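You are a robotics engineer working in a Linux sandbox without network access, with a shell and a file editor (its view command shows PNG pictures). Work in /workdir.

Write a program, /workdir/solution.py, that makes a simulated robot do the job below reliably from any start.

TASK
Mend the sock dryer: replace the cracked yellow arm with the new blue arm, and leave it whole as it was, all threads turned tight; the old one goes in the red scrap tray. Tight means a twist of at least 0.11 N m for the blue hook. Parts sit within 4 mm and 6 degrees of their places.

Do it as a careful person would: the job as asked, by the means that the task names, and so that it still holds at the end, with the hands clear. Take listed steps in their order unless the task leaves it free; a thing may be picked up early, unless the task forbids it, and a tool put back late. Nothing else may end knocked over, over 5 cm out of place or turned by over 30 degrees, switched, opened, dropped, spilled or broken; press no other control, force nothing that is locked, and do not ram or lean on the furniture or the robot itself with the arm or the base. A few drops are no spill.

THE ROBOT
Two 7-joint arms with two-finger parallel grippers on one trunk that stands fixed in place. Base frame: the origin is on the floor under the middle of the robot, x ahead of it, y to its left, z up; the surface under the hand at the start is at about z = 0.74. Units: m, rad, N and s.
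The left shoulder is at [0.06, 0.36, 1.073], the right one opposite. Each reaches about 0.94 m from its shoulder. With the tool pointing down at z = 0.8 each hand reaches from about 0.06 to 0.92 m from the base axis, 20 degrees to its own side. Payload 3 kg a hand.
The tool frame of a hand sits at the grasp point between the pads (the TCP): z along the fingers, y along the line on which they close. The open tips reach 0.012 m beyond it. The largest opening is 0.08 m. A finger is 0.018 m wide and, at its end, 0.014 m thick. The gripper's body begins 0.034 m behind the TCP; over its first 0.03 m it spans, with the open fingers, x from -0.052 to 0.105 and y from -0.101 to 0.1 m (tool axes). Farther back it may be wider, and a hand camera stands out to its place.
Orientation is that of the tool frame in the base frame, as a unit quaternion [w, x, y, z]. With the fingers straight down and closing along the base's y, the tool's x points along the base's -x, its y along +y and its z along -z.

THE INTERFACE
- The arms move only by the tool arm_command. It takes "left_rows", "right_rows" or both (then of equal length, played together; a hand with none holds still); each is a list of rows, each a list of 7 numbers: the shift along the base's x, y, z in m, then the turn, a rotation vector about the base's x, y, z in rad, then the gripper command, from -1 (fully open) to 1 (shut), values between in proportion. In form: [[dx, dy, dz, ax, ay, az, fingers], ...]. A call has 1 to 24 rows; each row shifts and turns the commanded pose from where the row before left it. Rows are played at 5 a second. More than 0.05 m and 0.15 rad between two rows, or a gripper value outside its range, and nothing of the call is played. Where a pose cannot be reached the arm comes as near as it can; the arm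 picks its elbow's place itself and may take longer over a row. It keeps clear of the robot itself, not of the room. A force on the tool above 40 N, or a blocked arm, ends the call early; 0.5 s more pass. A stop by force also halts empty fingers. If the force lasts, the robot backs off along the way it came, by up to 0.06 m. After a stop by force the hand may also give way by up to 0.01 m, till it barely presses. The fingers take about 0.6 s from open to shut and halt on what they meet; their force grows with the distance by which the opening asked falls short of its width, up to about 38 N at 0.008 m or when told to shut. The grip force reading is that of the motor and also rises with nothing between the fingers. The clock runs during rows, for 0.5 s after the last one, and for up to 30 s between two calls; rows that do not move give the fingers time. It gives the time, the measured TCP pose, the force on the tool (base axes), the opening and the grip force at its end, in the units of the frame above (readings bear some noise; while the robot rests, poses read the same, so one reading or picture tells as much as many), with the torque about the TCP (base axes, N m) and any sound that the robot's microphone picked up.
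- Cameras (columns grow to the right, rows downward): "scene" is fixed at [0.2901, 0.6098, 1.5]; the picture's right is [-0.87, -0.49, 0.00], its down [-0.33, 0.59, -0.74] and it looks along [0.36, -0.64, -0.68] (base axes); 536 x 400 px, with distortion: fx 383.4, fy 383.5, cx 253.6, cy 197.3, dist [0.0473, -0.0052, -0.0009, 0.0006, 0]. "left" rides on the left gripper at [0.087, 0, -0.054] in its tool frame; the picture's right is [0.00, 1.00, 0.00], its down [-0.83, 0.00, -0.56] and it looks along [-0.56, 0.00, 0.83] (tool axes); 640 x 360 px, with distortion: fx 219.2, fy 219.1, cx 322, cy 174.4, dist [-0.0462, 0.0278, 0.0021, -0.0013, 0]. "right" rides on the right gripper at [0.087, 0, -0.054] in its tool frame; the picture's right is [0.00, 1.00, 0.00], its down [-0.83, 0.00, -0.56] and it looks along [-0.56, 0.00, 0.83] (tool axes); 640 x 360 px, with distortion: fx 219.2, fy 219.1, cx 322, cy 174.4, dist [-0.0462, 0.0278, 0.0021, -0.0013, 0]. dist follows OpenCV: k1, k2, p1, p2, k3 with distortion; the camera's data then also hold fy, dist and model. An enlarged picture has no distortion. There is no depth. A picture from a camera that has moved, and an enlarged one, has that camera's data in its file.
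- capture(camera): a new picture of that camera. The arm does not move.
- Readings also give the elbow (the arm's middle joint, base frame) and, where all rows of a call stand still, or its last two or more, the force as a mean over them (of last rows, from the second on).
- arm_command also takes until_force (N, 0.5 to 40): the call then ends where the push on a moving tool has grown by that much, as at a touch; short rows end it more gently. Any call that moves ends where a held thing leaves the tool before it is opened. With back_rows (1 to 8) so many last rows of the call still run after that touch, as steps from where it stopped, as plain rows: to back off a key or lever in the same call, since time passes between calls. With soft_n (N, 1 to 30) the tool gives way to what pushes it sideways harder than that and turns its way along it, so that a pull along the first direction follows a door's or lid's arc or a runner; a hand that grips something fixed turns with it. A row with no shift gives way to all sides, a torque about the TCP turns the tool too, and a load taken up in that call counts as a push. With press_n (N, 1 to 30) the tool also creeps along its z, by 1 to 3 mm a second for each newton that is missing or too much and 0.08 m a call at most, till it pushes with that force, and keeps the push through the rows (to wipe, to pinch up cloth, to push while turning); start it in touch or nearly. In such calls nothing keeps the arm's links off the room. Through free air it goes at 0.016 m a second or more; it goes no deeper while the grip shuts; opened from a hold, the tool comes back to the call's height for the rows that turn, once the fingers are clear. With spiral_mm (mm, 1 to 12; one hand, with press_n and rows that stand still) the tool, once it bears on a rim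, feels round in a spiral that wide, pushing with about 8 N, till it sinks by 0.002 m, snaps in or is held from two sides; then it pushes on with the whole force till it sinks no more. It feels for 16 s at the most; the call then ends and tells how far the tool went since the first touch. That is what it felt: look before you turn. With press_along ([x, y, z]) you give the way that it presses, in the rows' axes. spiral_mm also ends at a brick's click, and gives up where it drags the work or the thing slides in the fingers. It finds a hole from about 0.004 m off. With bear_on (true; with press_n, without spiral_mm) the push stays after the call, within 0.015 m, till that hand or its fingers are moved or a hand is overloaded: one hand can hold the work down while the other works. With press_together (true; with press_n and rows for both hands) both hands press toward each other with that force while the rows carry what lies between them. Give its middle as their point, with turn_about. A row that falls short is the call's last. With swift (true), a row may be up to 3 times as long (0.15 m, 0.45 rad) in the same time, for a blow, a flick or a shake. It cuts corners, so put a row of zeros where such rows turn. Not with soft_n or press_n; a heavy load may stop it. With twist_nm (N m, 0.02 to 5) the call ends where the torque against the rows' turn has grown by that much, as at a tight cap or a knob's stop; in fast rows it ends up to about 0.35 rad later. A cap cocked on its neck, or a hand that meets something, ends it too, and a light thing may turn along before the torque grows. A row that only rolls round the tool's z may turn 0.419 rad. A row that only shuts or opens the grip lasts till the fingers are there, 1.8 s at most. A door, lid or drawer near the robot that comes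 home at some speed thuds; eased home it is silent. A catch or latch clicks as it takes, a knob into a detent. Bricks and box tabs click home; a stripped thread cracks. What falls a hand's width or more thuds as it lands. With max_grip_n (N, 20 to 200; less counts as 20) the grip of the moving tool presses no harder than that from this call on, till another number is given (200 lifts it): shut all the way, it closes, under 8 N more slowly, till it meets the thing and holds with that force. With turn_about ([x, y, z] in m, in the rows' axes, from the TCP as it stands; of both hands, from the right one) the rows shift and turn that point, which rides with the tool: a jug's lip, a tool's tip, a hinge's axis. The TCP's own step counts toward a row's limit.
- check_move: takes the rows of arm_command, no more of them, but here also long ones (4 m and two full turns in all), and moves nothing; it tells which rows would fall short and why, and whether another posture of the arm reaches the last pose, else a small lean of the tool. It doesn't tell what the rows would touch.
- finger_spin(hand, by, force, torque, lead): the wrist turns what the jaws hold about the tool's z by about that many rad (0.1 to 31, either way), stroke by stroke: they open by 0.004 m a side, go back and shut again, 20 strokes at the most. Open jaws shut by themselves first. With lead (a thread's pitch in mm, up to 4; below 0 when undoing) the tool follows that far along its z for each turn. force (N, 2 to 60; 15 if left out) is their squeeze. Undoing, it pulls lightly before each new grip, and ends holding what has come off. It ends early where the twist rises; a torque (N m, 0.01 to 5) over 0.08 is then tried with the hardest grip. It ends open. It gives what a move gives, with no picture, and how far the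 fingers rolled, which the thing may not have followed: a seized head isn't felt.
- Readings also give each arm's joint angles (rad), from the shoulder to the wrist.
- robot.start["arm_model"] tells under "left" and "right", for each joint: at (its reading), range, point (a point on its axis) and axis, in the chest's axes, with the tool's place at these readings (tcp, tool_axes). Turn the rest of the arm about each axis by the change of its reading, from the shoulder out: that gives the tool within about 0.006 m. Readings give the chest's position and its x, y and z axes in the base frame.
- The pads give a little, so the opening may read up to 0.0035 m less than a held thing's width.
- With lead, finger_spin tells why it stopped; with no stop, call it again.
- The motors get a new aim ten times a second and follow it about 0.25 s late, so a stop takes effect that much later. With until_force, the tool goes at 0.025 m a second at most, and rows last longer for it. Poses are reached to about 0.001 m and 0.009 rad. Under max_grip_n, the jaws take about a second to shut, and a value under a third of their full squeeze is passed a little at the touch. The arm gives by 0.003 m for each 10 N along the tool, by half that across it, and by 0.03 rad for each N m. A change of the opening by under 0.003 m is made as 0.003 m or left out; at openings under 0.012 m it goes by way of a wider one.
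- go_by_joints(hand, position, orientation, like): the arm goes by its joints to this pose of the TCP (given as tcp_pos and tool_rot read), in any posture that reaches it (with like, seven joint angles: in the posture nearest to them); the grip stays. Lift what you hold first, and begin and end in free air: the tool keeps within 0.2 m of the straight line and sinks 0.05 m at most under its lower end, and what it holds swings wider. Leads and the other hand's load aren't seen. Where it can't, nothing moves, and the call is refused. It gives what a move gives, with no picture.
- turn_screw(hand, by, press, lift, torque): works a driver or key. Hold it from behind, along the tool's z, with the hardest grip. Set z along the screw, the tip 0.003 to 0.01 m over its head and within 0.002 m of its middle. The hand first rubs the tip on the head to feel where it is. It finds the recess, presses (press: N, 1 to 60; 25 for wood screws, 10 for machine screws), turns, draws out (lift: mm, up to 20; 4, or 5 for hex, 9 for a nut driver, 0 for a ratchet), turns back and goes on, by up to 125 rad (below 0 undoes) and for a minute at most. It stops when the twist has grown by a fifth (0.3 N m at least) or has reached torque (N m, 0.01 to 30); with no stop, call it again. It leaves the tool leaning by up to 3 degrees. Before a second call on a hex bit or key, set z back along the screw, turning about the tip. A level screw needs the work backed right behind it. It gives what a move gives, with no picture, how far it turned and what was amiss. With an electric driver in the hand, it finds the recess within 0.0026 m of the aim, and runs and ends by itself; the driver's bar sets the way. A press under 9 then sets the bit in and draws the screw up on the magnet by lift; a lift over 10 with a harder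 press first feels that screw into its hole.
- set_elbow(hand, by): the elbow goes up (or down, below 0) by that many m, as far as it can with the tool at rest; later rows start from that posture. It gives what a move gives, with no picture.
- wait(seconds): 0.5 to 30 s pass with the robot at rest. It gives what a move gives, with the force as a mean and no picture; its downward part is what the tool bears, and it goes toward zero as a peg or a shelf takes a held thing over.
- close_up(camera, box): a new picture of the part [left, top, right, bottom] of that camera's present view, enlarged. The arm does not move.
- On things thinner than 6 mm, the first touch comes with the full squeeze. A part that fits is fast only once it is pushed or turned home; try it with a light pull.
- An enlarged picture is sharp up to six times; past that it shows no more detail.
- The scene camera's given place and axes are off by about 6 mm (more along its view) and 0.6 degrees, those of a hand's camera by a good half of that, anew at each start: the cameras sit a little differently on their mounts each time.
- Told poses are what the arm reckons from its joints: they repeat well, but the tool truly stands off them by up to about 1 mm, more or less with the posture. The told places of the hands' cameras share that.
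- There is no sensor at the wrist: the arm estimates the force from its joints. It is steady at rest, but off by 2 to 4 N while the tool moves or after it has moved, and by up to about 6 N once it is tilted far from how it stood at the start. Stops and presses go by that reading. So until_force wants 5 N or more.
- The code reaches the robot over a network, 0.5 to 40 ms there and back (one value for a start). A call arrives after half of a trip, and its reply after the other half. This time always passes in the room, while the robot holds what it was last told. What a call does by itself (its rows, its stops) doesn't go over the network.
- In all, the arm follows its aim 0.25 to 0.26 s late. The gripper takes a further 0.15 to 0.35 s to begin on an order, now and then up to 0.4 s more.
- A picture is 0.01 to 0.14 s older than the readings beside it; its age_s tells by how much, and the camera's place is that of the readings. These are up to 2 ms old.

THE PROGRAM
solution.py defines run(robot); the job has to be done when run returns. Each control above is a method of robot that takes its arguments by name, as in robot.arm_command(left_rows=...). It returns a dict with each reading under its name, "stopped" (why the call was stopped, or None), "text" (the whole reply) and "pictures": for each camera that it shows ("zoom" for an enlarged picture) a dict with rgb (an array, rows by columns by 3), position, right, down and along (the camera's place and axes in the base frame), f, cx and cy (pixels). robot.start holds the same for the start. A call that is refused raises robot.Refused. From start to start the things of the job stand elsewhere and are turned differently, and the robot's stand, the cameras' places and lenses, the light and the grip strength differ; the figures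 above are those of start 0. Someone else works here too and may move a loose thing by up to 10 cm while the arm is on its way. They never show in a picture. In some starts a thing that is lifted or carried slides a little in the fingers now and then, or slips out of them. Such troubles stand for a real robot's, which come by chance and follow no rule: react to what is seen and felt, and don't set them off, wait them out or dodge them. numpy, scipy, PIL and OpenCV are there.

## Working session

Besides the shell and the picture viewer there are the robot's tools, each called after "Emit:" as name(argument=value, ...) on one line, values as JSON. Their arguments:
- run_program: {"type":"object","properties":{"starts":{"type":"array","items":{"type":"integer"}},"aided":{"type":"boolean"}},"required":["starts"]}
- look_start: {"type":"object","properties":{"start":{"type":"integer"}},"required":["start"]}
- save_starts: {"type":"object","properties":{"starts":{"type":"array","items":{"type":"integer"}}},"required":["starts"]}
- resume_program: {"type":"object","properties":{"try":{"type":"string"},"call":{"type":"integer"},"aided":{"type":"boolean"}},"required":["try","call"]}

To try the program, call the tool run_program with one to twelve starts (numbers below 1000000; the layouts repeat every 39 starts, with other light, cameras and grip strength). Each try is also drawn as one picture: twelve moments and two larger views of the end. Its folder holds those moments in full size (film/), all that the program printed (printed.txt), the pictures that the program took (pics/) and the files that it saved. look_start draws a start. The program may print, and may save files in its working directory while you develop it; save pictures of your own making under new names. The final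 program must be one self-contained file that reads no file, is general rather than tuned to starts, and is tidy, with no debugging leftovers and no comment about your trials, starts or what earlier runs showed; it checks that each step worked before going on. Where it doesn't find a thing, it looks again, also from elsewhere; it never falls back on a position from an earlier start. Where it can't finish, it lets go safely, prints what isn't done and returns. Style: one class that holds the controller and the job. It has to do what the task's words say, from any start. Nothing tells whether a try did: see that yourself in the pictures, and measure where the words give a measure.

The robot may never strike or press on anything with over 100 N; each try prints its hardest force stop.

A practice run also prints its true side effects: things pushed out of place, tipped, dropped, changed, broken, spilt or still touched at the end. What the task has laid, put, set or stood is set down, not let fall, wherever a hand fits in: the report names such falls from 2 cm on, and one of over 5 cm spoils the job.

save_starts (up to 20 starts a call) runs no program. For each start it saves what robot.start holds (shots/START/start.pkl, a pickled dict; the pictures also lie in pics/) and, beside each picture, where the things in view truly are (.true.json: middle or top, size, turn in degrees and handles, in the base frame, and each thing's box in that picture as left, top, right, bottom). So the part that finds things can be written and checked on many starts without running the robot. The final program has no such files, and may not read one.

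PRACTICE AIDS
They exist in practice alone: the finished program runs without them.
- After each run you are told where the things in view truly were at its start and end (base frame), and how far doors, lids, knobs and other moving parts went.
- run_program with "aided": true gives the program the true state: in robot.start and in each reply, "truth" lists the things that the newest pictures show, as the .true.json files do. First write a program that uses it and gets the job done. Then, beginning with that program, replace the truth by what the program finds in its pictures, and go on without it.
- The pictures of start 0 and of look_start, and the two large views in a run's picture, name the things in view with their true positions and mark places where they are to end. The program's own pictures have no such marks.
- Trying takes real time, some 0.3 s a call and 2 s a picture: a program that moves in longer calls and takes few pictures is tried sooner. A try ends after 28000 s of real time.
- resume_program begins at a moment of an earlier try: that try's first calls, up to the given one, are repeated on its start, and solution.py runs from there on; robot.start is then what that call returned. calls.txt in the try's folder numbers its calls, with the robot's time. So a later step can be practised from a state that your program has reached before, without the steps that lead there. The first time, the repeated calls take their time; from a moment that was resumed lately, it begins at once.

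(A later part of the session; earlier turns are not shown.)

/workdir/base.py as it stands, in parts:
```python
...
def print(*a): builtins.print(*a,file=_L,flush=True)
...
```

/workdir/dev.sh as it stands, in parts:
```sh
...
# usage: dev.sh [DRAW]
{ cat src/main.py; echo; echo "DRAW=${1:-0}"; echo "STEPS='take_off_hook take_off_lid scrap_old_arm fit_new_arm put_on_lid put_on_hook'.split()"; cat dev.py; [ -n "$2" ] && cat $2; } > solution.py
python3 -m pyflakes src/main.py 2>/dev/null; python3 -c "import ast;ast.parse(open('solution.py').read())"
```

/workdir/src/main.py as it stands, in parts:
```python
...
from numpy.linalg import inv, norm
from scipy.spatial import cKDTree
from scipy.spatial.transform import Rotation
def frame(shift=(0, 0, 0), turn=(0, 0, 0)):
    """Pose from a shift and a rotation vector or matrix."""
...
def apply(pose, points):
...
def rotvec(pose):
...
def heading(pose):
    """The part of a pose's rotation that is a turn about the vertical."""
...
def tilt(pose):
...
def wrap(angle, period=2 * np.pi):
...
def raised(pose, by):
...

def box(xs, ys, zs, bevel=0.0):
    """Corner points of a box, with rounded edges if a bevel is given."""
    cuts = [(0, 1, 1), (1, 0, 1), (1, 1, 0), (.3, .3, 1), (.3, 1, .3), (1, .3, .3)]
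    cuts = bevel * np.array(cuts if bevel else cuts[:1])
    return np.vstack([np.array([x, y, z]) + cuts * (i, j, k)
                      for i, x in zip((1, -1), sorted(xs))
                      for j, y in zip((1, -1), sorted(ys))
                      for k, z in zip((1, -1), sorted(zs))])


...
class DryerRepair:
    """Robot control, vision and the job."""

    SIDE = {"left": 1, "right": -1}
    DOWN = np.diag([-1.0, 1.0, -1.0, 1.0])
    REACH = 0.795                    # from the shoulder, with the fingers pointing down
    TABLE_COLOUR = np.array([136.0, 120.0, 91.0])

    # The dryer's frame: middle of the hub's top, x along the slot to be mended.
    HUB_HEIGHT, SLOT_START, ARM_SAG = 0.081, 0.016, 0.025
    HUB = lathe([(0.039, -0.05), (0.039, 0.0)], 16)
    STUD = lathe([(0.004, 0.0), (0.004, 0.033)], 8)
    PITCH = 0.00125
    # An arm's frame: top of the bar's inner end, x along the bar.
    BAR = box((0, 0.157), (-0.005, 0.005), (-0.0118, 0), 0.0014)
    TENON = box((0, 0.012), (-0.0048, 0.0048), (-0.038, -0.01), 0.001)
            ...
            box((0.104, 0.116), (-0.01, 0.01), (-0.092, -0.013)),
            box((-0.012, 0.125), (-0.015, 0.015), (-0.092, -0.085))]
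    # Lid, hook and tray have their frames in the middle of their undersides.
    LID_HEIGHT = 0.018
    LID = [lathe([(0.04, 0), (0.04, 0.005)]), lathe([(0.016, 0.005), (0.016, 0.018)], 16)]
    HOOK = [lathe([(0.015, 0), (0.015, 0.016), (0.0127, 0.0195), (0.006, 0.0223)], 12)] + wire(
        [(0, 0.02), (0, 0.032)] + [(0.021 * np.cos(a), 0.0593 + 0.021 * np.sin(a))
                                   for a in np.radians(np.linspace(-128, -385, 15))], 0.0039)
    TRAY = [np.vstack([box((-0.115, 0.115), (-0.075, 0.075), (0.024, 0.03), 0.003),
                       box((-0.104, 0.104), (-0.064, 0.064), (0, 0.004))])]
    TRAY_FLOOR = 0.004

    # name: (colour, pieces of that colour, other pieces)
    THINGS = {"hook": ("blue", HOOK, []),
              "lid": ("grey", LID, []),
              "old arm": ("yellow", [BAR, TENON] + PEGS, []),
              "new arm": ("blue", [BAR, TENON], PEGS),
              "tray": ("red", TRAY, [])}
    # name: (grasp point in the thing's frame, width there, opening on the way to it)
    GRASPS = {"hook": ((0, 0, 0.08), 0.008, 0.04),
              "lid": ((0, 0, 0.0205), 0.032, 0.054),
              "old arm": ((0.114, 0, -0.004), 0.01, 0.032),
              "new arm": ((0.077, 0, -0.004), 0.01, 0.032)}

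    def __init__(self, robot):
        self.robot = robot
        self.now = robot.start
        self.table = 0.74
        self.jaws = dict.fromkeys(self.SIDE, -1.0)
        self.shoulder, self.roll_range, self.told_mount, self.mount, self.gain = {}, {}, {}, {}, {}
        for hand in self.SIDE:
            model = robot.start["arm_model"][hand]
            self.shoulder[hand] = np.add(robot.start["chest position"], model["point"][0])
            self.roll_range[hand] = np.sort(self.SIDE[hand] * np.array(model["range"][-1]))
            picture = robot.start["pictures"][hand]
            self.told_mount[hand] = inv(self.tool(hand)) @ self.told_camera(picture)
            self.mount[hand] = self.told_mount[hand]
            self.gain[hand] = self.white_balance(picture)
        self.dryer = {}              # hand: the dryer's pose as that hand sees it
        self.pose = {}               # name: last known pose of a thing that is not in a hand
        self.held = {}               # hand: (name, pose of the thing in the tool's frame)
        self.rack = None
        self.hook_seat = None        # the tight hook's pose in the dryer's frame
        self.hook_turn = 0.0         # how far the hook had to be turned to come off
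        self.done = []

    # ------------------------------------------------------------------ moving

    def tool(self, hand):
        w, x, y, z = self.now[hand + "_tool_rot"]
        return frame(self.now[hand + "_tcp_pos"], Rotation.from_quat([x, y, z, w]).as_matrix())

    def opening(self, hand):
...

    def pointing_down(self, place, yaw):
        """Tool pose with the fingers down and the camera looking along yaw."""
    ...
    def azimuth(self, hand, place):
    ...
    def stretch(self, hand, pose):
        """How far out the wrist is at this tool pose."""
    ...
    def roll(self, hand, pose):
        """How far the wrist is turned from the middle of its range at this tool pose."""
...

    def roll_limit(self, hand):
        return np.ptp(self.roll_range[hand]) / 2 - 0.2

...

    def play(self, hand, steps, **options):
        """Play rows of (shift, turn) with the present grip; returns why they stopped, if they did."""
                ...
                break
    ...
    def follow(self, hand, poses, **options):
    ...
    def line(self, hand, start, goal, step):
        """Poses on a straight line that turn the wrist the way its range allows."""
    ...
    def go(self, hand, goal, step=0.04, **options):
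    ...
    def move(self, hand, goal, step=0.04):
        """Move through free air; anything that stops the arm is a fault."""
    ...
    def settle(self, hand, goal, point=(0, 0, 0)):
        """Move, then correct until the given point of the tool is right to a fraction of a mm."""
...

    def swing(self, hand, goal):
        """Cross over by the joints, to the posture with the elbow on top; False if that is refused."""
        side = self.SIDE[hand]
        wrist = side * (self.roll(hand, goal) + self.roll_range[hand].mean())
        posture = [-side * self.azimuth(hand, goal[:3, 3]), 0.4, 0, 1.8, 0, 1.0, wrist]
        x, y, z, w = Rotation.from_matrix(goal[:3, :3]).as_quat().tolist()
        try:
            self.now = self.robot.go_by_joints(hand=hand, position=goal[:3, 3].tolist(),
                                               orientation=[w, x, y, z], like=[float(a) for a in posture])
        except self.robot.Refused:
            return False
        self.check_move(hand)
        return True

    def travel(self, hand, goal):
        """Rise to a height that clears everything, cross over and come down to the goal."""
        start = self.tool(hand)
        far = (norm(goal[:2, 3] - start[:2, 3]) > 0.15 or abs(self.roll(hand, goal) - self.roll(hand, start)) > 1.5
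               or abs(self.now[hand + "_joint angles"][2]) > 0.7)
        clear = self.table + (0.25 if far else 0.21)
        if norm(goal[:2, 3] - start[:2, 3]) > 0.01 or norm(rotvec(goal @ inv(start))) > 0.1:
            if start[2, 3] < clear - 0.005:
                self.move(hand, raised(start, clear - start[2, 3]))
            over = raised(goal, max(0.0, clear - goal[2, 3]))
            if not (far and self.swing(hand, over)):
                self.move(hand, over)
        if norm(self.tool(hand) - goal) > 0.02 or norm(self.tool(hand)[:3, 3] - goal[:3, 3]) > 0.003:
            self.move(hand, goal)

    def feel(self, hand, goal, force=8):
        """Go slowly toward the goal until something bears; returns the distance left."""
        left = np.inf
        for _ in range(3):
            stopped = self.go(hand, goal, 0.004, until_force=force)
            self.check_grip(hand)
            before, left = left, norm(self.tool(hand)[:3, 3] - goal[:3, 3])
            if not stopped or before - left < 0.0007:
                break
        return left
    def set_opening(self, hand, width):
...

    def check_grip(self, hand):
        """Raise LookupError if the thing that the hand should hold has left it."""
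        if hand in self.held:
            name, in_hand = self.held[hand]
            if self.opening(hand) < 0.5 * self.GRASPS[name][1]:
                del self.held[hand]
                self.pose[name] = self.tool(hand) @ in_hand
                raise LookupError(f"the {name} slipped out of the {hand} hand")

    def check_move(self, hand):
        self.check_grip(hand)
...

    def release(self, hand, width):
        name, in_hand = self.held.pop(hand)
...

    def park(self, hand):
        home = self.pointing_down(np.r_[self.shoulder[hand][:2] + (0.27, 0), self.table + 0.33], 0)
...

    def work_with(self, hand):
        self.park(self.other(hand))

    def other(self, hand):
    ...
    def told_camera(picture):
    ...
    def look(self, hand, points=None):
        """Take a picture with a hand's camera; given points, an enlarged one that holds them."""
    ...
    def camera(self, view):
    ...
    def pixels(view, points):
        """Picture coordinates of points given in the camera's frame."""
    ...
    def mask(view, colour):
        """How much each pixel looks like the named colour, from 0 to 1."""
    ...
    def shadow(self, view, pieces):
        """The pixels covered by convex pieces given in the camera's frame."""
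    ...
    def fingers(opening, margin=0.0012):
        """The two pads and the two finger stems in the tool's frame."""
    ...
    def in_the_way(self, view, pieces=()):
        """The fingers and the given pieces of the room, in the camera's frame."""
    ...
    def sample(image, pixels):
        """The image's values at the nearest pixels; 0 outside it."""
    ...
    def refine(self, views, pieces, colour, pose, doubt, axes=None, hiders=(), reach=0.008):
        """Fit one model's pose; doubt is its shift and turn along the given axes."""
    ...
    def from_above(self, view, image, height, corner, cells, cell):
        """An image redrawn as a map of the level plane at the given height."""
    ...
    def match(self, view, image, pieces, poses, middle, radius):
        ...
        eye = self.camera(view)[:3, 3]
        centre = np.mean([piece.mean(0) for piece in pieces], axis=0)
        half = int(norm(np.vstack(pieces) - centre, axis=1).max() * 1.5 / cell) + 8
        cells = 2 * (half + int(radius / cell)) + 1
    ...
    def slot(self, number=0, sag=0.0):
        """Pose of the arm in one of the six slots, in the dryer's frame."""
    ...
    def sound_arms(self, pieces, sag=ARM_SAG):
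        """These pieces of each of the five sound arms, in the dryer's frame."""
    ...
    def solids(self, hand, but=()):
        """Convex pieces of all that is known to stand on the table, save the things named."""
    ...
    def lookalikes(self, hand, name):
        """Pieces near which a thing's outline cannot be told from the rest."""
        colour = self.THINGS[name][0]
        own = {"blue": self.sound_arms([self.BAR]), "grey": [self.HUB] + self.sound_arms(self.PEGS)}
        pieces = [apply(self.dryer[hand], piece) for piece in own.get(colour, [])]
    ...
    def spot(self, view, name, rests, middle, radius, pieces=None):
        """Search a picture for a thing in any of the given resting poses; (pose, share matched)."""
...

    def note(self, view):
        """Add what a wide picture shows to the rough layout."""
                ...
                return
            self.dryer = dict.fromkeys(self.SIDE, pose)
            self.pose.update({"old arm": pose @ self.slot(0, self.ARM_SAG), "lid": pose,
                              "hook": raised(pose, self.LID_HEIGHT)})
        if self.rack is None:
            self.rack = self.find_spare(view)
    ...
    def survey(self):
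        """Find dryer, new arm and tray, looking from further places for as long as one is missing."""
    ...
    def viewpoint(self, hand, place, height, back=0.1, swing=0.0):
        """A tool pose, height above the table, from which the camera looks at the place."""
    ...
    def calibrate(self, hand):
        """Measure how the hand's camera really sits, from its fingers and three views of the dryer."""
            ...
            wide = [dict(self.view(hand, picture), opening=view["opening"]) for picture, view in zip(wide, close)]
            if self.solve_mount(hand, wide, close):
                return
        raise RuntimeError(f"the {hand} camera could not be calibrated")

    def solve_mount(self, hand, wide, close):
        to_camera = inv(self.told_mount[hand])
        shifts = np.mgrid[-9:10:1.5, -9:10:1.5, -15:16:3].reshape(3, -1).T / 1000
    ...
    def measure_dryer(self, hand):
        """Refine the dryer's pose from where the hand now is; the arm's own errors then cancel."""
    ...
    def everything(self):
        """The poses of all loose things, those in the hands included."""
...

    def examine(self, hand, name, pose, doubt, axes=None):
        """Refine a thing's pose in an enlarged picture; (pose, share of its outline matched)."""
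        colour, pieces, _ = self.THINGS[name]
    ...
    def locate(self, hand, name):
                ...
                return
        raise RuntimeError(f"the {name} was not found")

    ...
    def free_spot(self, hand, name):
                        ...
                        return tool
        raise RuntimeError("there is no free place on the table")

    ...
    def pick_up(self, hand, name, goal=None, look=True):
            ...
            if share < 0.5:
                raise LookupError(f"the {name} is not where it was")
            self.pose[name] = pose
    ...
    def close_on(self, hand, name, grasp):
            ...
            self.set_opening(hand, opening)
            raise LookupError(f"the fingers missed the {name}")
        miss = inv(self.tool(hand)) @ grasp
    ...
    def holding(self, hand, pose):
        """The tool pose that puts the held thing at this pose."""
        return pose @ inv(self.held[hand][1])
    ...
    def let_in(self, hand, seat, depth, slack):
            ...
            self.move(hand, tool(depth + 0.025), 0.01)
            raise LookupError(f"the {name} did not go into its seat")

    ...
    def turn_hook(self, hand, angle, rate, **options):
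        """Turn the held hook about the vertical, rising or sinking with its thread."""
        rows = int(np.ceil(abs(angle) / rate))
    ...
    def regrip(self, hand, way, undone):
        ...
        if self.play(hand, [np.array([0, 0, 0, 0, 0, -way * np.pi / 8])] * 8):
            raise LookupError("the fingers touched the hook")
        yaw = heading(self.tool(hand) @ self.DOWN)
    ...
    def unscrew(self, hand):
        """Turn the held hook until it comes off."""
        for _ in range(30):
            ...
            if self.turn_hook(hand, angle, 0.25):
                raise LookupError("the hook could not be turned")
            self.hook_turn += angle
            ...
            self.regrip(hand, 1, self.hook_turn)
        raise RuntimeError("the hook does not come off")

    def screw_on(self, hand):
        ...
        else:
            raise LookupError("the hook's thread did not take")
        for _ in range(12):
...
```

View /tmp/m.png

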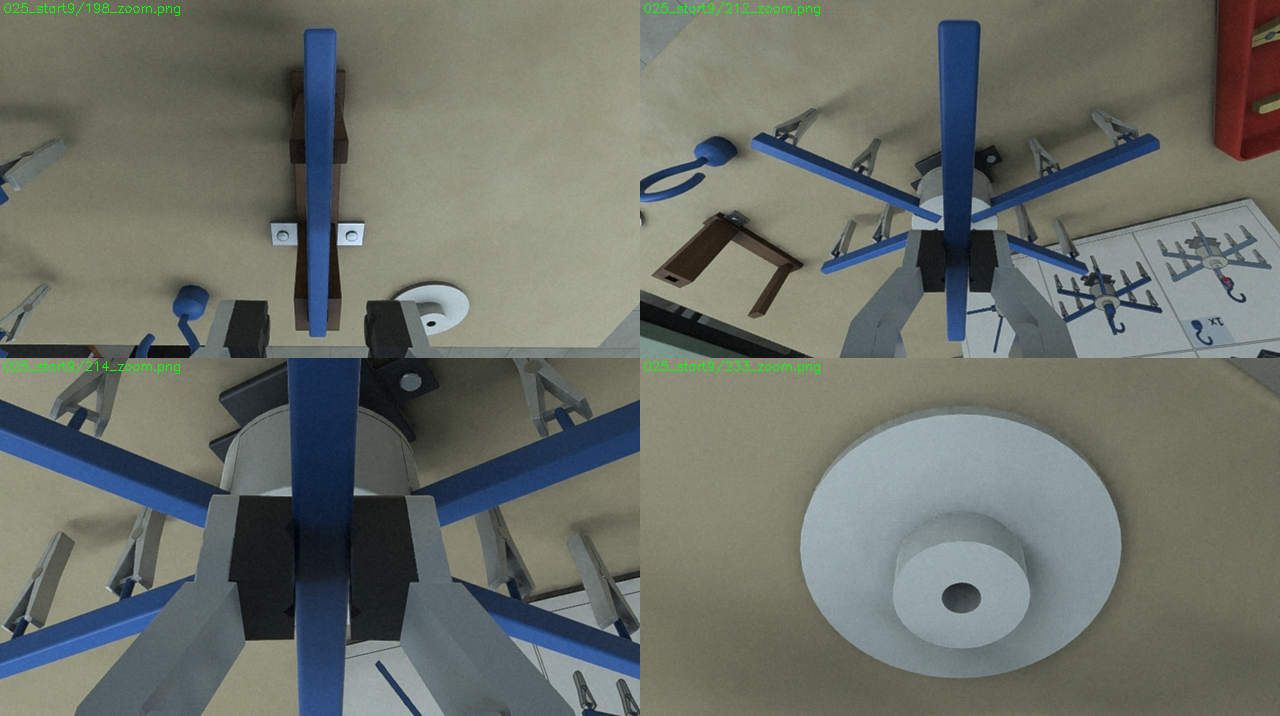

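```bash
cd /workdir && cat > /tmp/g.py <<'E'
import sys,pickle,numpy as np,cv2
sys.path.insert(0,'src'); from main import *
ims=[]
for n in (0,3,7,12,20,25):
    s=pickle.load(open(f'shots/{n}/start.pkl','rb'))
    p=s['pictures']['scene']; cam=DryerRepair.told_camera(p)
    im=cv2.resize(p['rgb'],None,fx=3,fy=3,interpolation=cv2.INTER_CUBIC)
    w,x,y,z=s['left_tool_rot']; T=frame(s['left_tcp_pos'],Rotation.from_quat([x,y,z,w]).as_matrix())
    K=np.array([[p['f'],0,p['cx']],[0,p['fy'],p['cy']],[0,0,1]])
    def pr(P): return (cv2.projectPoints(apply(inv(cam)@T,P),np.zeros(3),np.zeros(3),K,np.array(p['dist']))[0][:,0]+.5)*3
    for b,c in ((box((-.033,.033),(-.101,.101),(-.1,-.034)),(0,255,0)),(box((-.052,.105),(-.05,.05),(-.064,-.034)),(255,0,0))):
        u=pr(b)
        for i in range(8):
            for k in (1,2,4):
                if not i&k: cv2.line(im,tuple(u[i].astype(int)),tuple(u[i|k].astype(int)),c,1,cv2.LINE_AA)
    c=pr(np.array([[0.02,0,-0.06]]))[0].astype(int)
    im=cv2.copyMakeBorder(im,300,300,300,300,0); ims.append(im[c[1]+100:c[1]+500,c[0]+90:c[0]+510])
cv2.imwrite('/tmp/m.png',np.vstack([np.hstack(ims[:3]),np.hstack(ims[3:])])[...,::-1])
E
python3 /tmp/g.py
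```

```text
(no output)
```

View /tmp/m.png

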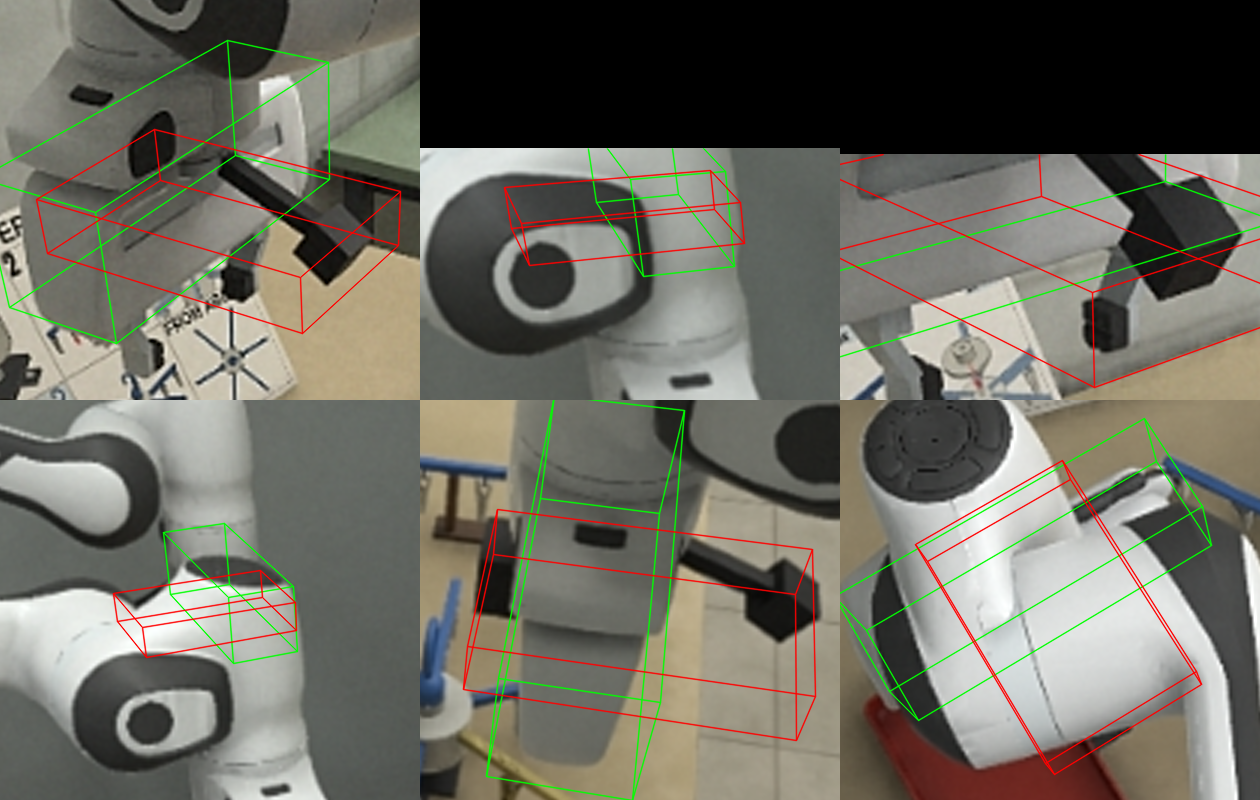

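```bash
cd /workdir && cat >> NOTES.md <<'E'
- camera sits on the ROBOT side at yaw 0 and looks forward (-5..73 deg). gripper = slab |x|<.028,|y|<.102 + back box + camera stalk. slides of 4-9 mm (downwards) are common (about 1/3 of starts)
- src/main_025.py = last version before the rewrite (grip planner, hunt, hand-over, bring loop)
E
cat > /tmp/edit1.py <<'E'
s=open('src/main_025.py').read()
def swap(a,b,new):
    global s
    i=s.index(a); j=s.index(b,i) if b else len(s); s=s[:i]+new+s[j:]
def rep(a,b):
    global s
    assert s.count(a)==1,(a,s.count(a)); s=s.replace(a,b)
rep("from scipy.spatial import cKDTree","from scipy import ndimage\nfrom scipy.spatial import cKDTree")
rep('''def box(xs, ys, zs''','''def withdrawn(tool, by):
    return tool @ frame((0, 0, -by))


def middle_of(pieces):
    corners = np.vstack(pieces)
    return (corners.min(0) + corners.max(0)) / 2


def lattice(*spans, step=0.01):
    """Points that fill a box."""
    axes = [np.linspace(a, b, int(np.ceil(abs(b - a) / step)) + 1) for a, b in spans]
    return np.stack(np.meshgrid(*axes, indexing="ij"), -1).reshape(-1, len(spans))


def box(xs, ys, zs''')
rep('''    TABLE_COLOUR = np.array([136.0, 120.0, 91.0])
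''','''    PLAY = 0.022                     # the fingers come to a thing opened this much wider than it is
    # The gripper without its fingers, in the tool's frame: slab, box on its back, camera, wrist.
    BODY = np.vstack([lattice((-0.03, 0.03), (-0.104, 0.104), (-0.1, -0.03)),
                      lattice((-0.054, -0.04), (-0.05, 0.05), (-0.1, -0.036)),
                      lattice((0.04, 0.108), (-0.022, 0.022), (-0.08, -0.04)),
                      lattice((-0.055, 0.055), (-0.08, 0.08), (-0.14, -0.11))])
    TABLE_COLOUR = np.array([136.0, 120.0, 91.0])
    CELL, CELLS = 0.005, 321         # maps of the table are centred on the dryer
''')
swap('    TRAY = [np.vstack','    TRAY_FLOOR','''    TUB = np.vstack([box((-0.104, 0.104), (-0.064, 0.064), (0, 0.004)),
                     box((-0.115, 0.115), (-0.075, 0.075), (0.024, 0.03), 0.003)])
    TRAY = [TUB[:8], TUB[TUB[:, 0] > 0], TUB[TUB[:, 0] < 0], TUB[TUB[:, 1] > 0], TUB[TUB[:, 1] < 0]]
''')
swap('    # name: (grasp point in','    def __init__','\n')
rep('''        self.shoulder, self.roll_range,''','''        self.chest = frame(robot.start["chest position"], np.transpose(robot.start["chest axes"]))
        self.shoulder, self.roll_range,''')
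rep('''np.add(robot.start["chest position"], model["point"][0])''','''apply(self.chest, model["point"][0])''')
swap('        self.rack = None\n','    # ------------------------------------------------------------------ moving','''        self.width = {}              # hand: its opening when it took what it holds
        self.lost = set()            # names of things that have fallen and not been seen since
        self.rack = None
        self.map_corner = None
        self.bare = np.zeros((self.CELLS,) * 2)    # votes for each cell's being bare table
        self.hook_seat = None        # the tight hook's pose in the dryer's frame
        self.thread = 0.0            # how far the hook had to be turned to come off
        self.undone = 0.0            # how far it now is from tight
        self.tight = True

''')
swap('    def roll_limit(self, hand):','    def play(','''    def posture(self, hand, pose):
        """Joint angles, elbow on top and well inside their ranges, for this tool pose; or None."""
        if not 0.2 < self.stretch(hand, pose) < self.REACH + 0.04:
            return None
        model, side = self.robot.start["arm_model"][hand], self.SIDE[hand]
        points, axes, limits = (np.array(model[key]) for key in ("point", "axis", "range"))
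        goal, end = inv(self.chest) @ pose, frame(model["tcp"], np.transpose(model["tool_axes"]))
        angles = np.array([-side * self.azimuth(hand, pose[:3, 3]), 0.4, 0, 1.8, 0, 1.0,
                           side * (self.roll(hand, pose) + self.roll_range[hand].mean())])
        for _ in range(20):
            link, joints = np.eye(4), []
            for point, axis, turn in zip(points, axes, angles - model["at"]):
                joints.append((apply(link, point), link[:3, :3] @ axis))
                link = link @ frame(point, axis * turn) @ frame(-point)
            tool = link @ end
            miss = np.r_[goal[:3, 3] - tool[:3, 3], 0.2 * rotvec(goal @ inv(tool))]
            if norm(miss) < 0.001:
                angles[6] = limits[6].mean() + wrap(angles[6] - limits[6].mean())
                inside = (angles > limits[:, 0] + 0.15) & (angles < limits[:, 1] - 0.15)
                return angles if inside.all() and angles[3] > 0.6 else None
            hinges, ways = np.swapaxes(joints, 0, 1)
            slopes = np.c_[np.cross(ways, tool[:3, 3] - hinges), 0.2 * ways]
            slopes[2] = 0
            angles += np.clip(slopes @ np.linalg.solve(slopes.T @ slopes + 1e-4 * np.eye(6), miss), -0.5, 0.5)
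        return None

    def can_reach(self, hand, *poses):
        return all(self.posture(hand, pose) is not None for pose in poses)

''')
swap('    def swing(self, hand, goal):','    def feel(','''    def swing(self, hand, goal):
        """Cross over by the joints, so that the arm's posture cannot drift; False if that cannot be done."""
        posture = self.posture(hand, goal)
        if posture is None:
            return False
        x, y, z, w = Rotation.from_matrix(goal[:3, :3]).as_quat().tolist()
        try:
            self.now = self.robot.go_by_joints(hand=hand, position=goal[:3, 3].tolist(),
                                               orientation=[w, x, y, z], like=posture.tolist())
        except self.robot.Refused:
            return False
        self.check_move(hand)
        return True

    def above(self, hand, pose, height):
        """The pose brought up to this height over the table, and drawn in if it is then out of reach."""
        pose = raised(pose, max(0.0, self.table + height - pose[2, 3]))
        inward = frame(turn=(0, 0, self.azimuth(hand, pose[:3, 3])))[:3, 0] * -0.012
        choices = (frame(k * inward) @ pose for k in range(6))
        return next((choice for choice in choices if self.can_reach(hand, choice)), pose)

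    def travel(self, hand, goal):
        """Rise to a height that clears everything, cross over and come down to the goal."""
        start = self.tool(hand)
        way, turn = norm(goal[:2, 3] - start[:2, 3]), norm(rotvec(goal @ inv(start)))
        far = (way > 0.15 or turn > 1.5 or abs(self.roll(hand, goal) - self.roll(hand, start)) > 1.5
               or abs(self.now[hand + "_joint angles"][2]) > 0.7)
        height = 0.25 if far else 0.21
        if way > 0.01 or turn > 0.1:
            if start[2, 3] < self.table + height - 0.005:
                self.move(hand, self.above(hand, start, height))
            over = self.above(hand, goal, height)
            if not (far and self.swing(hand, over)):
                self.move(hand, over)
        if norm(self.tool(hand) - goal) > 0.02 or norm(self.tool(hand)[:3, 3] - goal[:3, 3]) > 0.003:
            self.move(hand, goal)

''')
swap('    def check_grip(self, hand):','    def check_move','''    def check_grip(self, hand):
        """Raise an error if the thing that the hand should hold has left it."""
        if hand in self.held and self.opening(hand) < 0.5 * self.width[hand]:
            name = self.forget(hand)
            self.lost.add(name)
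            raise RuntimeError(f"the {name} slipped out of the {hand} hand")

''')
swap('    def release(self, hand, width):','    def park','''    def holder(self, name):
        return next((hand for hand in self.held if self.held[hand][0] == name), None)

    def forget(self, hand):
        """Note that the hand no longer holds its thing; returns the thing's name."""
        name, in_hand = self.held.pop(hand)
        if not self.holder(name):
            self.pose[name] = self.tool(hand) @ in_hand
        return name

''')
rep('''    def work_with(self, hand):
        self.park(self.other(hand))''','''    def work_with(self, hand):
        """Take the other hand out of this one's way."""
        self.park(self.other(hand))''')
rep('''        centre = np.mean([piece.mean(0) for piece in pieces], axis=0)
        half =''','''        centre = middle_of(pieces)
        half =''')
rep('''        centre = np.mean([piece.mean(0) for piece in pieces], axis=0)
        found = self.match''','''        centre = middle_of(pieces)
        found = self.match''')
rep('''        own = {"blue": self.sound_arms([self.BAR]), "grey": [self.HUB] + self.sound_arms(self.PEGS)}''',
    '''        own = {"blue": self.sound_arms([self.BAR]), "grey": [self.HUB - (0, 0, 0.004)] + self.sound_arms(self.PEGS)}''')
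rep('''            self.dryer = dict.fromkeys(self.SIDE, pose)
            self.pose.update({"old arm": pose @ self.slot(0, self.ARM_SAG), "lid": pose,
                              "hook": raised(pose, self.LID_HEIGHT)})
''','''            self.dryer = dict.fromkeys(self.SIDE, pose)
            self.map_corner = pose[:2, 3] - self.CELL * (self.CELLS // 2)
            self.note_parts(pose)
''')
rep('''    def note(self, view):''','''    def note_parts(self, dryer):
        self.pose.update({"old arm": dryer @ self.slot(0, self.ARM_SAG), "lid": dryer,
                          "hook": raised(dryer, self.LID_HEIGHT)})

    def note(self, view):''')
rep('''            if self.solve_mount(hand, wide, close):
                return
''','''            if self.solve_mount(hand, wide, close):
                self.note_parts(self.dryer[hand])
                for view in wide + [self.view(hand, self.robot.start["pictures"][hand])]:
                    self.note_table(view)
                return
''')
swap('    def examine(self, hand, name',None,open('/tmp/tail.py').read())
open('src/main.py','w').write(s)
E
cat > /tmp/tail.py <<'E'
    def centred(self, name, pose):
        """Level axes in the middle of a thing that has this pose."""
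        return frame(apply(pose, middle_of(self.THINGS[name][1])))

    def examine(self, hand, name, pose, doubt, axes=None, reach=0.008):
        """Refine a thing's pose in an enlarged picture; (pose, share of its outline matched)."""
        colour, pieces, _ = self.THINGS[name]
        view = self.look(hand, apply(pose, np.vstack(pieces)))
        axes = self.centred(name, pose) if axes is None else axes
        return self.refine([view], pieces, colour, pose, doubt, axes, self.lookalikes(hand, name), reach)

    def glance(self, hand, name, pose):
        """Look for a thing that rests as at this pose, there or not far off; (pose, share matched)."""
        colour, pieces, _ = self.THINGS[name]
        view, axes = self.look(hand), self.centred(name, pose)
        there, share = self.refine([view], pieces, colour, pose, (0.008, 0.008, 0.001, 0.01, 0.01, 0.03), axes,
                                   self.lookalikes(hand, name), 0.014)
        rest = frame((0, 0, pose[2, 3] - self.table), pose[:3, :3])
        elsewhere, better = self.spot(view, name, [rest], axes[:3, 3], 0.15)
        bias = 0.02 if name == "hook" else 0.25
        if name == "lid" and elsewhere is not None:
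            elsewhere[:3, :3] = pose[:3, :3]
        return (elsewhere, better) if better > share + bias else (there, share)

    def carve(self, views, name, middle):
        """Clouds of points round the middle that the views agree to be of a thing's colour, the largest first."""
        hand, step = views[0]["hand"], 0.004
        cells = np.mgrid[-70:71, -70:71, :40].transpose(1, 2, 3, 0)
        points = step * cells + np.r_[middle[:2], self.table + step / 2]
        votes, possible = 0, True
        for view in views:
            hidden, alike = (cv2.dilate(self.shadow(view, self.in_the_way(view, pieces)), np.ones((3, 3), np.uint8))
                             for pieces in (self.solids(hand, [name]), self.lookalikes(hand, name)))
            coloured = self.mask(view, self.THINGS[name][0]) > 0.3
            flat = self.pixels(view, apply(inv(self.camera(view)), points))
            votes += self.sample(view["seen"] & ~alike & coloured, flat)
            possible &= self.sample(view["seen"] & ~hidden & ~coloured, flat) == 0
        solid = possible & (votes >= 2)
        labels = ndimage.label(ndimage.binary_dilation(solid, iterations=3))[0] * solid
        sizes = np.bincount(labels[solid], minlength=1)
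        return [points[labels == label] for label in np.argsort(-sizes)[:4] if sizes[label] > 25]

    def drape(self, name, cloud):
        """A few poses, however turned, in which a thing's model covers a cloud of points."""
        chance = np.random.default_rng(0)
        model = []
        for piece in self.THINGS[name][1]:
            count = int(norm(np.ptp(piece, axis=0)) / 0.002)
            a, b = chance.choice(piece, (2, count))
            model.append(a + chance.random((count, 1)) * (b - a))
        model, cloud = np.vstack(model), chance.permutation(cloud)[:300]
        in_model, in_cloud = cKDTree(model), cKDTree(cloud)
        turns = Rotation.from_quat(chance.normal(size=(1500, 4))).as_matrix()
        turns = turns[turns[:, 2, 2] > 0.5] if name == "lid" else turns
        gaps = in_model.query((cloud[::5] - cloud.mean(0)) @ turns + model.mean(0))[0].mean(1)
        found = []
        for turn in turns[np.argsort(gaps)[:24]]:
            pose = frame(cloud.mean(0), turn) @ frame(-model.mean(0))
            for _ in range(15):
                (gaps, near), (overhangs, far) = in_model.query(apply(inv(pose), cloud)), in_cloud.query(apply(pose, model))
                a, b = np.vstack([model[near], model[overhangs < 0.02]]), np.vstack([cloud, cloud[far[overhangs < 0.02]]])
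                turn = Rotation.align_vectors(b - b.mean(0), a - a.mean(0))[0].as_matrix()
                pose = frame(b.mean(0), turn) @ frame(-a.mean(0))
            found.append((gaps.mean() + 0.5 * np.minimum(overhangs, 0.02).mean(), pose))
        poses = []
        for _, pose in sorted(found, key=lambda item: item[0]):
            if all(norm(rotvec(pose @ inv(other))) > 0.4 for other in poses):
                poses.append(pose)
        return poses[:4]

    def recognise(self, views, name, middle):
        """The pose of a thing that may lie in any way, from several views; (pose, share matched)."""
        colour, pieces, _ = self.THINGS[name]
        others = self.lookalikes(views[0]["hand"], name)
        best = None, 0.0
        for cloud in self.carve(views, name, middle):
            for pose in self.drape(name, cloud):
                pose, share = self.refine(views, pieces, colour, pose, [0.005] * 3 + [0.15] * 3,
                                          self.centred(name, pose), others)
                if share > best[1] and apply(pose, np.vstack(self.pieces(name)))[:, 2].min() > self.table - 0.008:
                    best = pose, share
        return best

    def hunt(self, hand, name, middle):
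        """Take three views of a place and search them for a fallen thing; (pose, share matched)."""
        self.work_with(hand)
        self.set_opening(hand, 0.08)
        views = []
        for swing, back in ((-0.9, 0.13), (0.0, -0.02), (0.9, 0.13)):
            self.travel(hand, self.viewpoint(hand, middle, 0.27, back, swing))
            views.append(self.look(hand))
        return self.recognise(views, name, middle)

    def sightings(self, hand, name):
        """Ever wider searches for a thing, each of which gives (pose, share matched)."""
        last = self.pose[name]
        middle, hub = self.centred(name, last)[:3, 3], self.dryer[hand][:3, 3]
        if name not in self.lost:
            for height, back, swing in ((0.25, 0.05, 0), (0.3, 0.1, 0.7), (0.3, 0.1, -0.7)):
                self.work_with(hand)
                self.travel(hand, self.viewpoint(hand, middle, height, back, swing))
                yield self.glance(hand, name, last)
        yield self.hunt(hand, name, middle)
        if name == "lid" and norm(middle[:2] - hub[:2]) < 0.02:
            yield self.glance(hand, name, self.dryer[hand])
        for shift in ((-0.1, 0), (-0.1, -0.3), (-0.1, 0.3), (0.1, -0.15), (0.1, 0.15)):
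            place = frame(hub + np.r_[shift, 0])
            yield self.hunt(self.nearest_hand(place), name, place[:3, 3])

    def locate(self, hand, name):
        """Find a thing anew, starting where it was last known to be."""
        for pose, share in self.sightings(hand, name):
            if share > 0.55:
                self.pose[name] = pose
                self.lost.discard(name)
                return
        raise LookupError(f"the {name} was not found")

    def nearest_hand(self, *poses):
        return min(self.SIDE, key=lambda hand: max(self.stretch(hand, pose) for pose in poses))

    # ------------------------------------------------------------------ room on the table

    def cells(self, points):
        """Map coordinates of points."""
        return (points[..., :2] - self.map_corner) / self.CELL

    def relief(self, hand, but=()):
        """A map of the heights of all that stands on the table, save the things named."""
        tops = np.full(self.bare.shape, self.table, np.float32)
        for piece in sorted(self.solids(hand, but), key=lambda piece: piece[:, 2].max()):
            corners = cv2.convexHull(self.cells(piece).round().astype(np.int32))
            cv2.fillConvexPoly(tops, corners, float(piece[:, 2].max()))
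        return tops

    def gripper(self, opening):
        """Points that fill the gripper and its fingers, in the tool's frame."""
        finger = np.vstack([lattice((-0.009, 0.009), (0, 0.014), (-0.01, 0.011), step=0.007),
                            lattice((-0.012, 0.012), (0.008, 0.03), (-0.03, -0.015))]) + (0, opening / 2, 0)
        return np.vstack([self.BODY, finger, finger * (1, -1, 1)])

    def fits(self, tool, opening, relief):
        """Whether the gripper is clear of the table and all on it at this pose."""
        points = apply(tool, self.gripper(opening))
        return (points[:, 2] > self.sample(relief, self.cells(points))).all()

    def note_table(self, view):
        """Add what a wide picture shows to the map of bare table; returns the cells that it shows bare."""
        bare, seen = (self.from_above(view, image, self.table, self.map_corner, self.CELLS, self.CELL) > 0.5
                      for image in (self.mask(view, "table") * view["seen"], view["seen"]))
        bare = cv2.medianBlur(np.uint8(bare), 3)
        self.bare += np.where(bare, 3, -1) * seen
        return bare

    def clearance(self, free):
        """How far the free cells of a map extend round each cell."""
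        return cv2.distanceTransform(np.pad(np.uint8(free), 1), cv2.DIST_L2, 5)[1:-1, 1:-1] * self.CELL

    def free_place(self, hand, user):
        """Level axes on the table where this hand can put its thing down and the user can get at it."""
        name, in_hand = self.held[hand]
        rest = self.rest(name, in_hand)
        size = norm(apply(rest, np.vstack(self.pieces(name)))[:, :2], axis=1).max()
        places = self.map_corner + self.CELL * np.dstack(np.mgrid[:self.CELLS, :self.CELLS][::-1])
        hub = self.dryer[hand][:3, 3]
        stretches = np.array([norm(places - self.shoulder[either][:2], axis=2) for either in (hand, user)])
        handy = (stretches.min(0) > 0.35) & (stretches.max(0) < self.REACH - 0.04)
        for back, swing in ((0.3, 0.0), (0.2, 0.6), (0.2, -0.6)):
            relief = self.relief(hand)
            room, gap = self.clearance(self.bare > 0), self.clearance(relief < self.table + 0.002)
            score = (np.minimum(room, size + 0.08) + np.minimum(gap, size + 0.11)
                     - 0.1 * norm(places - hub[:2], axis=2) - np.maximum(stretches.max(0) - self.REACH + 0.12, 0))
            usable = handy & (room > max(0.8 * size, 0.055)) & (gap > max(size, 0.06))
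            for place in places[usable][np.argsort(-score[usable])][:1500:15]:
                choices = [frame(np.r_[place, self.table], (0, 0, yaw)) for yaw in np.arange(12) * np.pi / 6]
                choice = self.best_place(hand, name, in_hand, choices, cv2.dilate(relief, np.ones((7, 7))))
                if choice is not None:
                    return choice
            self.travel(hand, self.viewpoint(hand, hub, 0.33, back, swing))
            self.note_table(self.look(hand))
        raise RuntimeError("there is no free place on the table")

    def rest(self, name, in_hand):
        """The pose, about the middle of its place, in which a thing that is held like this is set down."""
        pieces = self.pieces(name)
        if abs(in_hand[2, 1]) > 0.65 and name != "lid":
            lying = frame(turn=(-np.sign(in_hand[2, 1]) * np.pi / 2, 0, 0))
            corners = apply(lying, np.vstack(pieces))
            return frame(np.r_[-middle_of([corners])[:2], -corners[:, 2].min()]) @ lying
        if name.endswith("arm"):
            return frame((0.02, 0.045, 0), (0, -0.41, 0)) @ frame((-0.079, 0, 0.07))
        return np.eye(4)

    def best_place(self, hand, name, in_hand, places, relief):
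        """Of these places, the one where the hand can set the thing down with its wrist least turned; or None."""
        tool = self.rest(name, in_hand) @ inv(in_hand)
        width = self.width[hand] if hand in self.held else 0.012
        for place in sorted(places, key=lambda place: abs(self.roll(hand, place @ tool))):
            if self.fits(raised(place @ tool, 0.008), width + 0.014, relief) and self.can_reach(hand, place @ tool):
                return place
        return None

    def tray_place(self, hand, in_hand):
        """Level axes on the tray's floor where the hand can put the old arm down, or None."""
        floor = raised(self.pose["tray"], self.TRAY_FLOOR)
        places = [frame(floor[:3, 3], (0, 0, heading(floor) + turn)) for turn in (0, np.pi)]
        return self.best_place(hand, "old arm", in_hand, places, self.relief(hand, ["old arm"]))

    # ------------------------------------------------------------------ grips

    def top_grips(self, name):
        """Grips from above on an upright part: (the tool's pose in the part's frame, width), the best first."""
        if name == "hook":
            return [(frame((0, 0, 0.078), (0, 0, turn)) @ self.DOWN, 0.008) for turn in (0, np.pi)]
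        if name == "lid":
            return [(frame((0, 0, 0.0195), (0, 0, turn)) @ self.DOWN, 0.032) for turn in np.arange(16) * np.pi / 8]
        return [(frame((x, 0, -0.007), (0, 0, np.pi)) @ self.DOWN, 0.01)
                for x in ((0.077, 0.114) if name == "new arm" else (0.114, 0.077))]

    def other_grips(self, name):
        """Grips for a part that has fallen: leaning ones, and those across its flat side; the best first."""
        if name == "lid":
            return [(tool @ frame(turn=(0, lean, 0)) @ frame((0, 0, -0.003)), width)
                    for lean in (-0.3, 0.3, -0.6) for tool, width in self.top_grips(name)]
        if name == "hook":
            sites = [((0, 0.009), 0, 0.03), ((0, 0.0593), 0, 0.05), ((0, 0.0593), np.pi / 4, 0.05)]
            sites += [((0.021 * np.cos(a), 0.0593 + 0.021 * np.sin(a)), a, 0.008) for a in np.arange(5) * np.pi / 4]
        else:
            sites = [((0.079, -0.045), 0, 0.012), ((0.142, -0.045), 0, 0.012), ((0.006, -0.027), 0, 0.012),
                     ((0.045, -0.006), np.pi / 2, 0.012), ((0.11, -0.006), np.pi / 2, 0.012)]
        grips = []
        for lean in (0, -0.3, 0.3, -0.6):
            for back in (0.0, 0.004, 0.007):
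                for (x, z), slant, width in sites:
                    for across in (1, -1):
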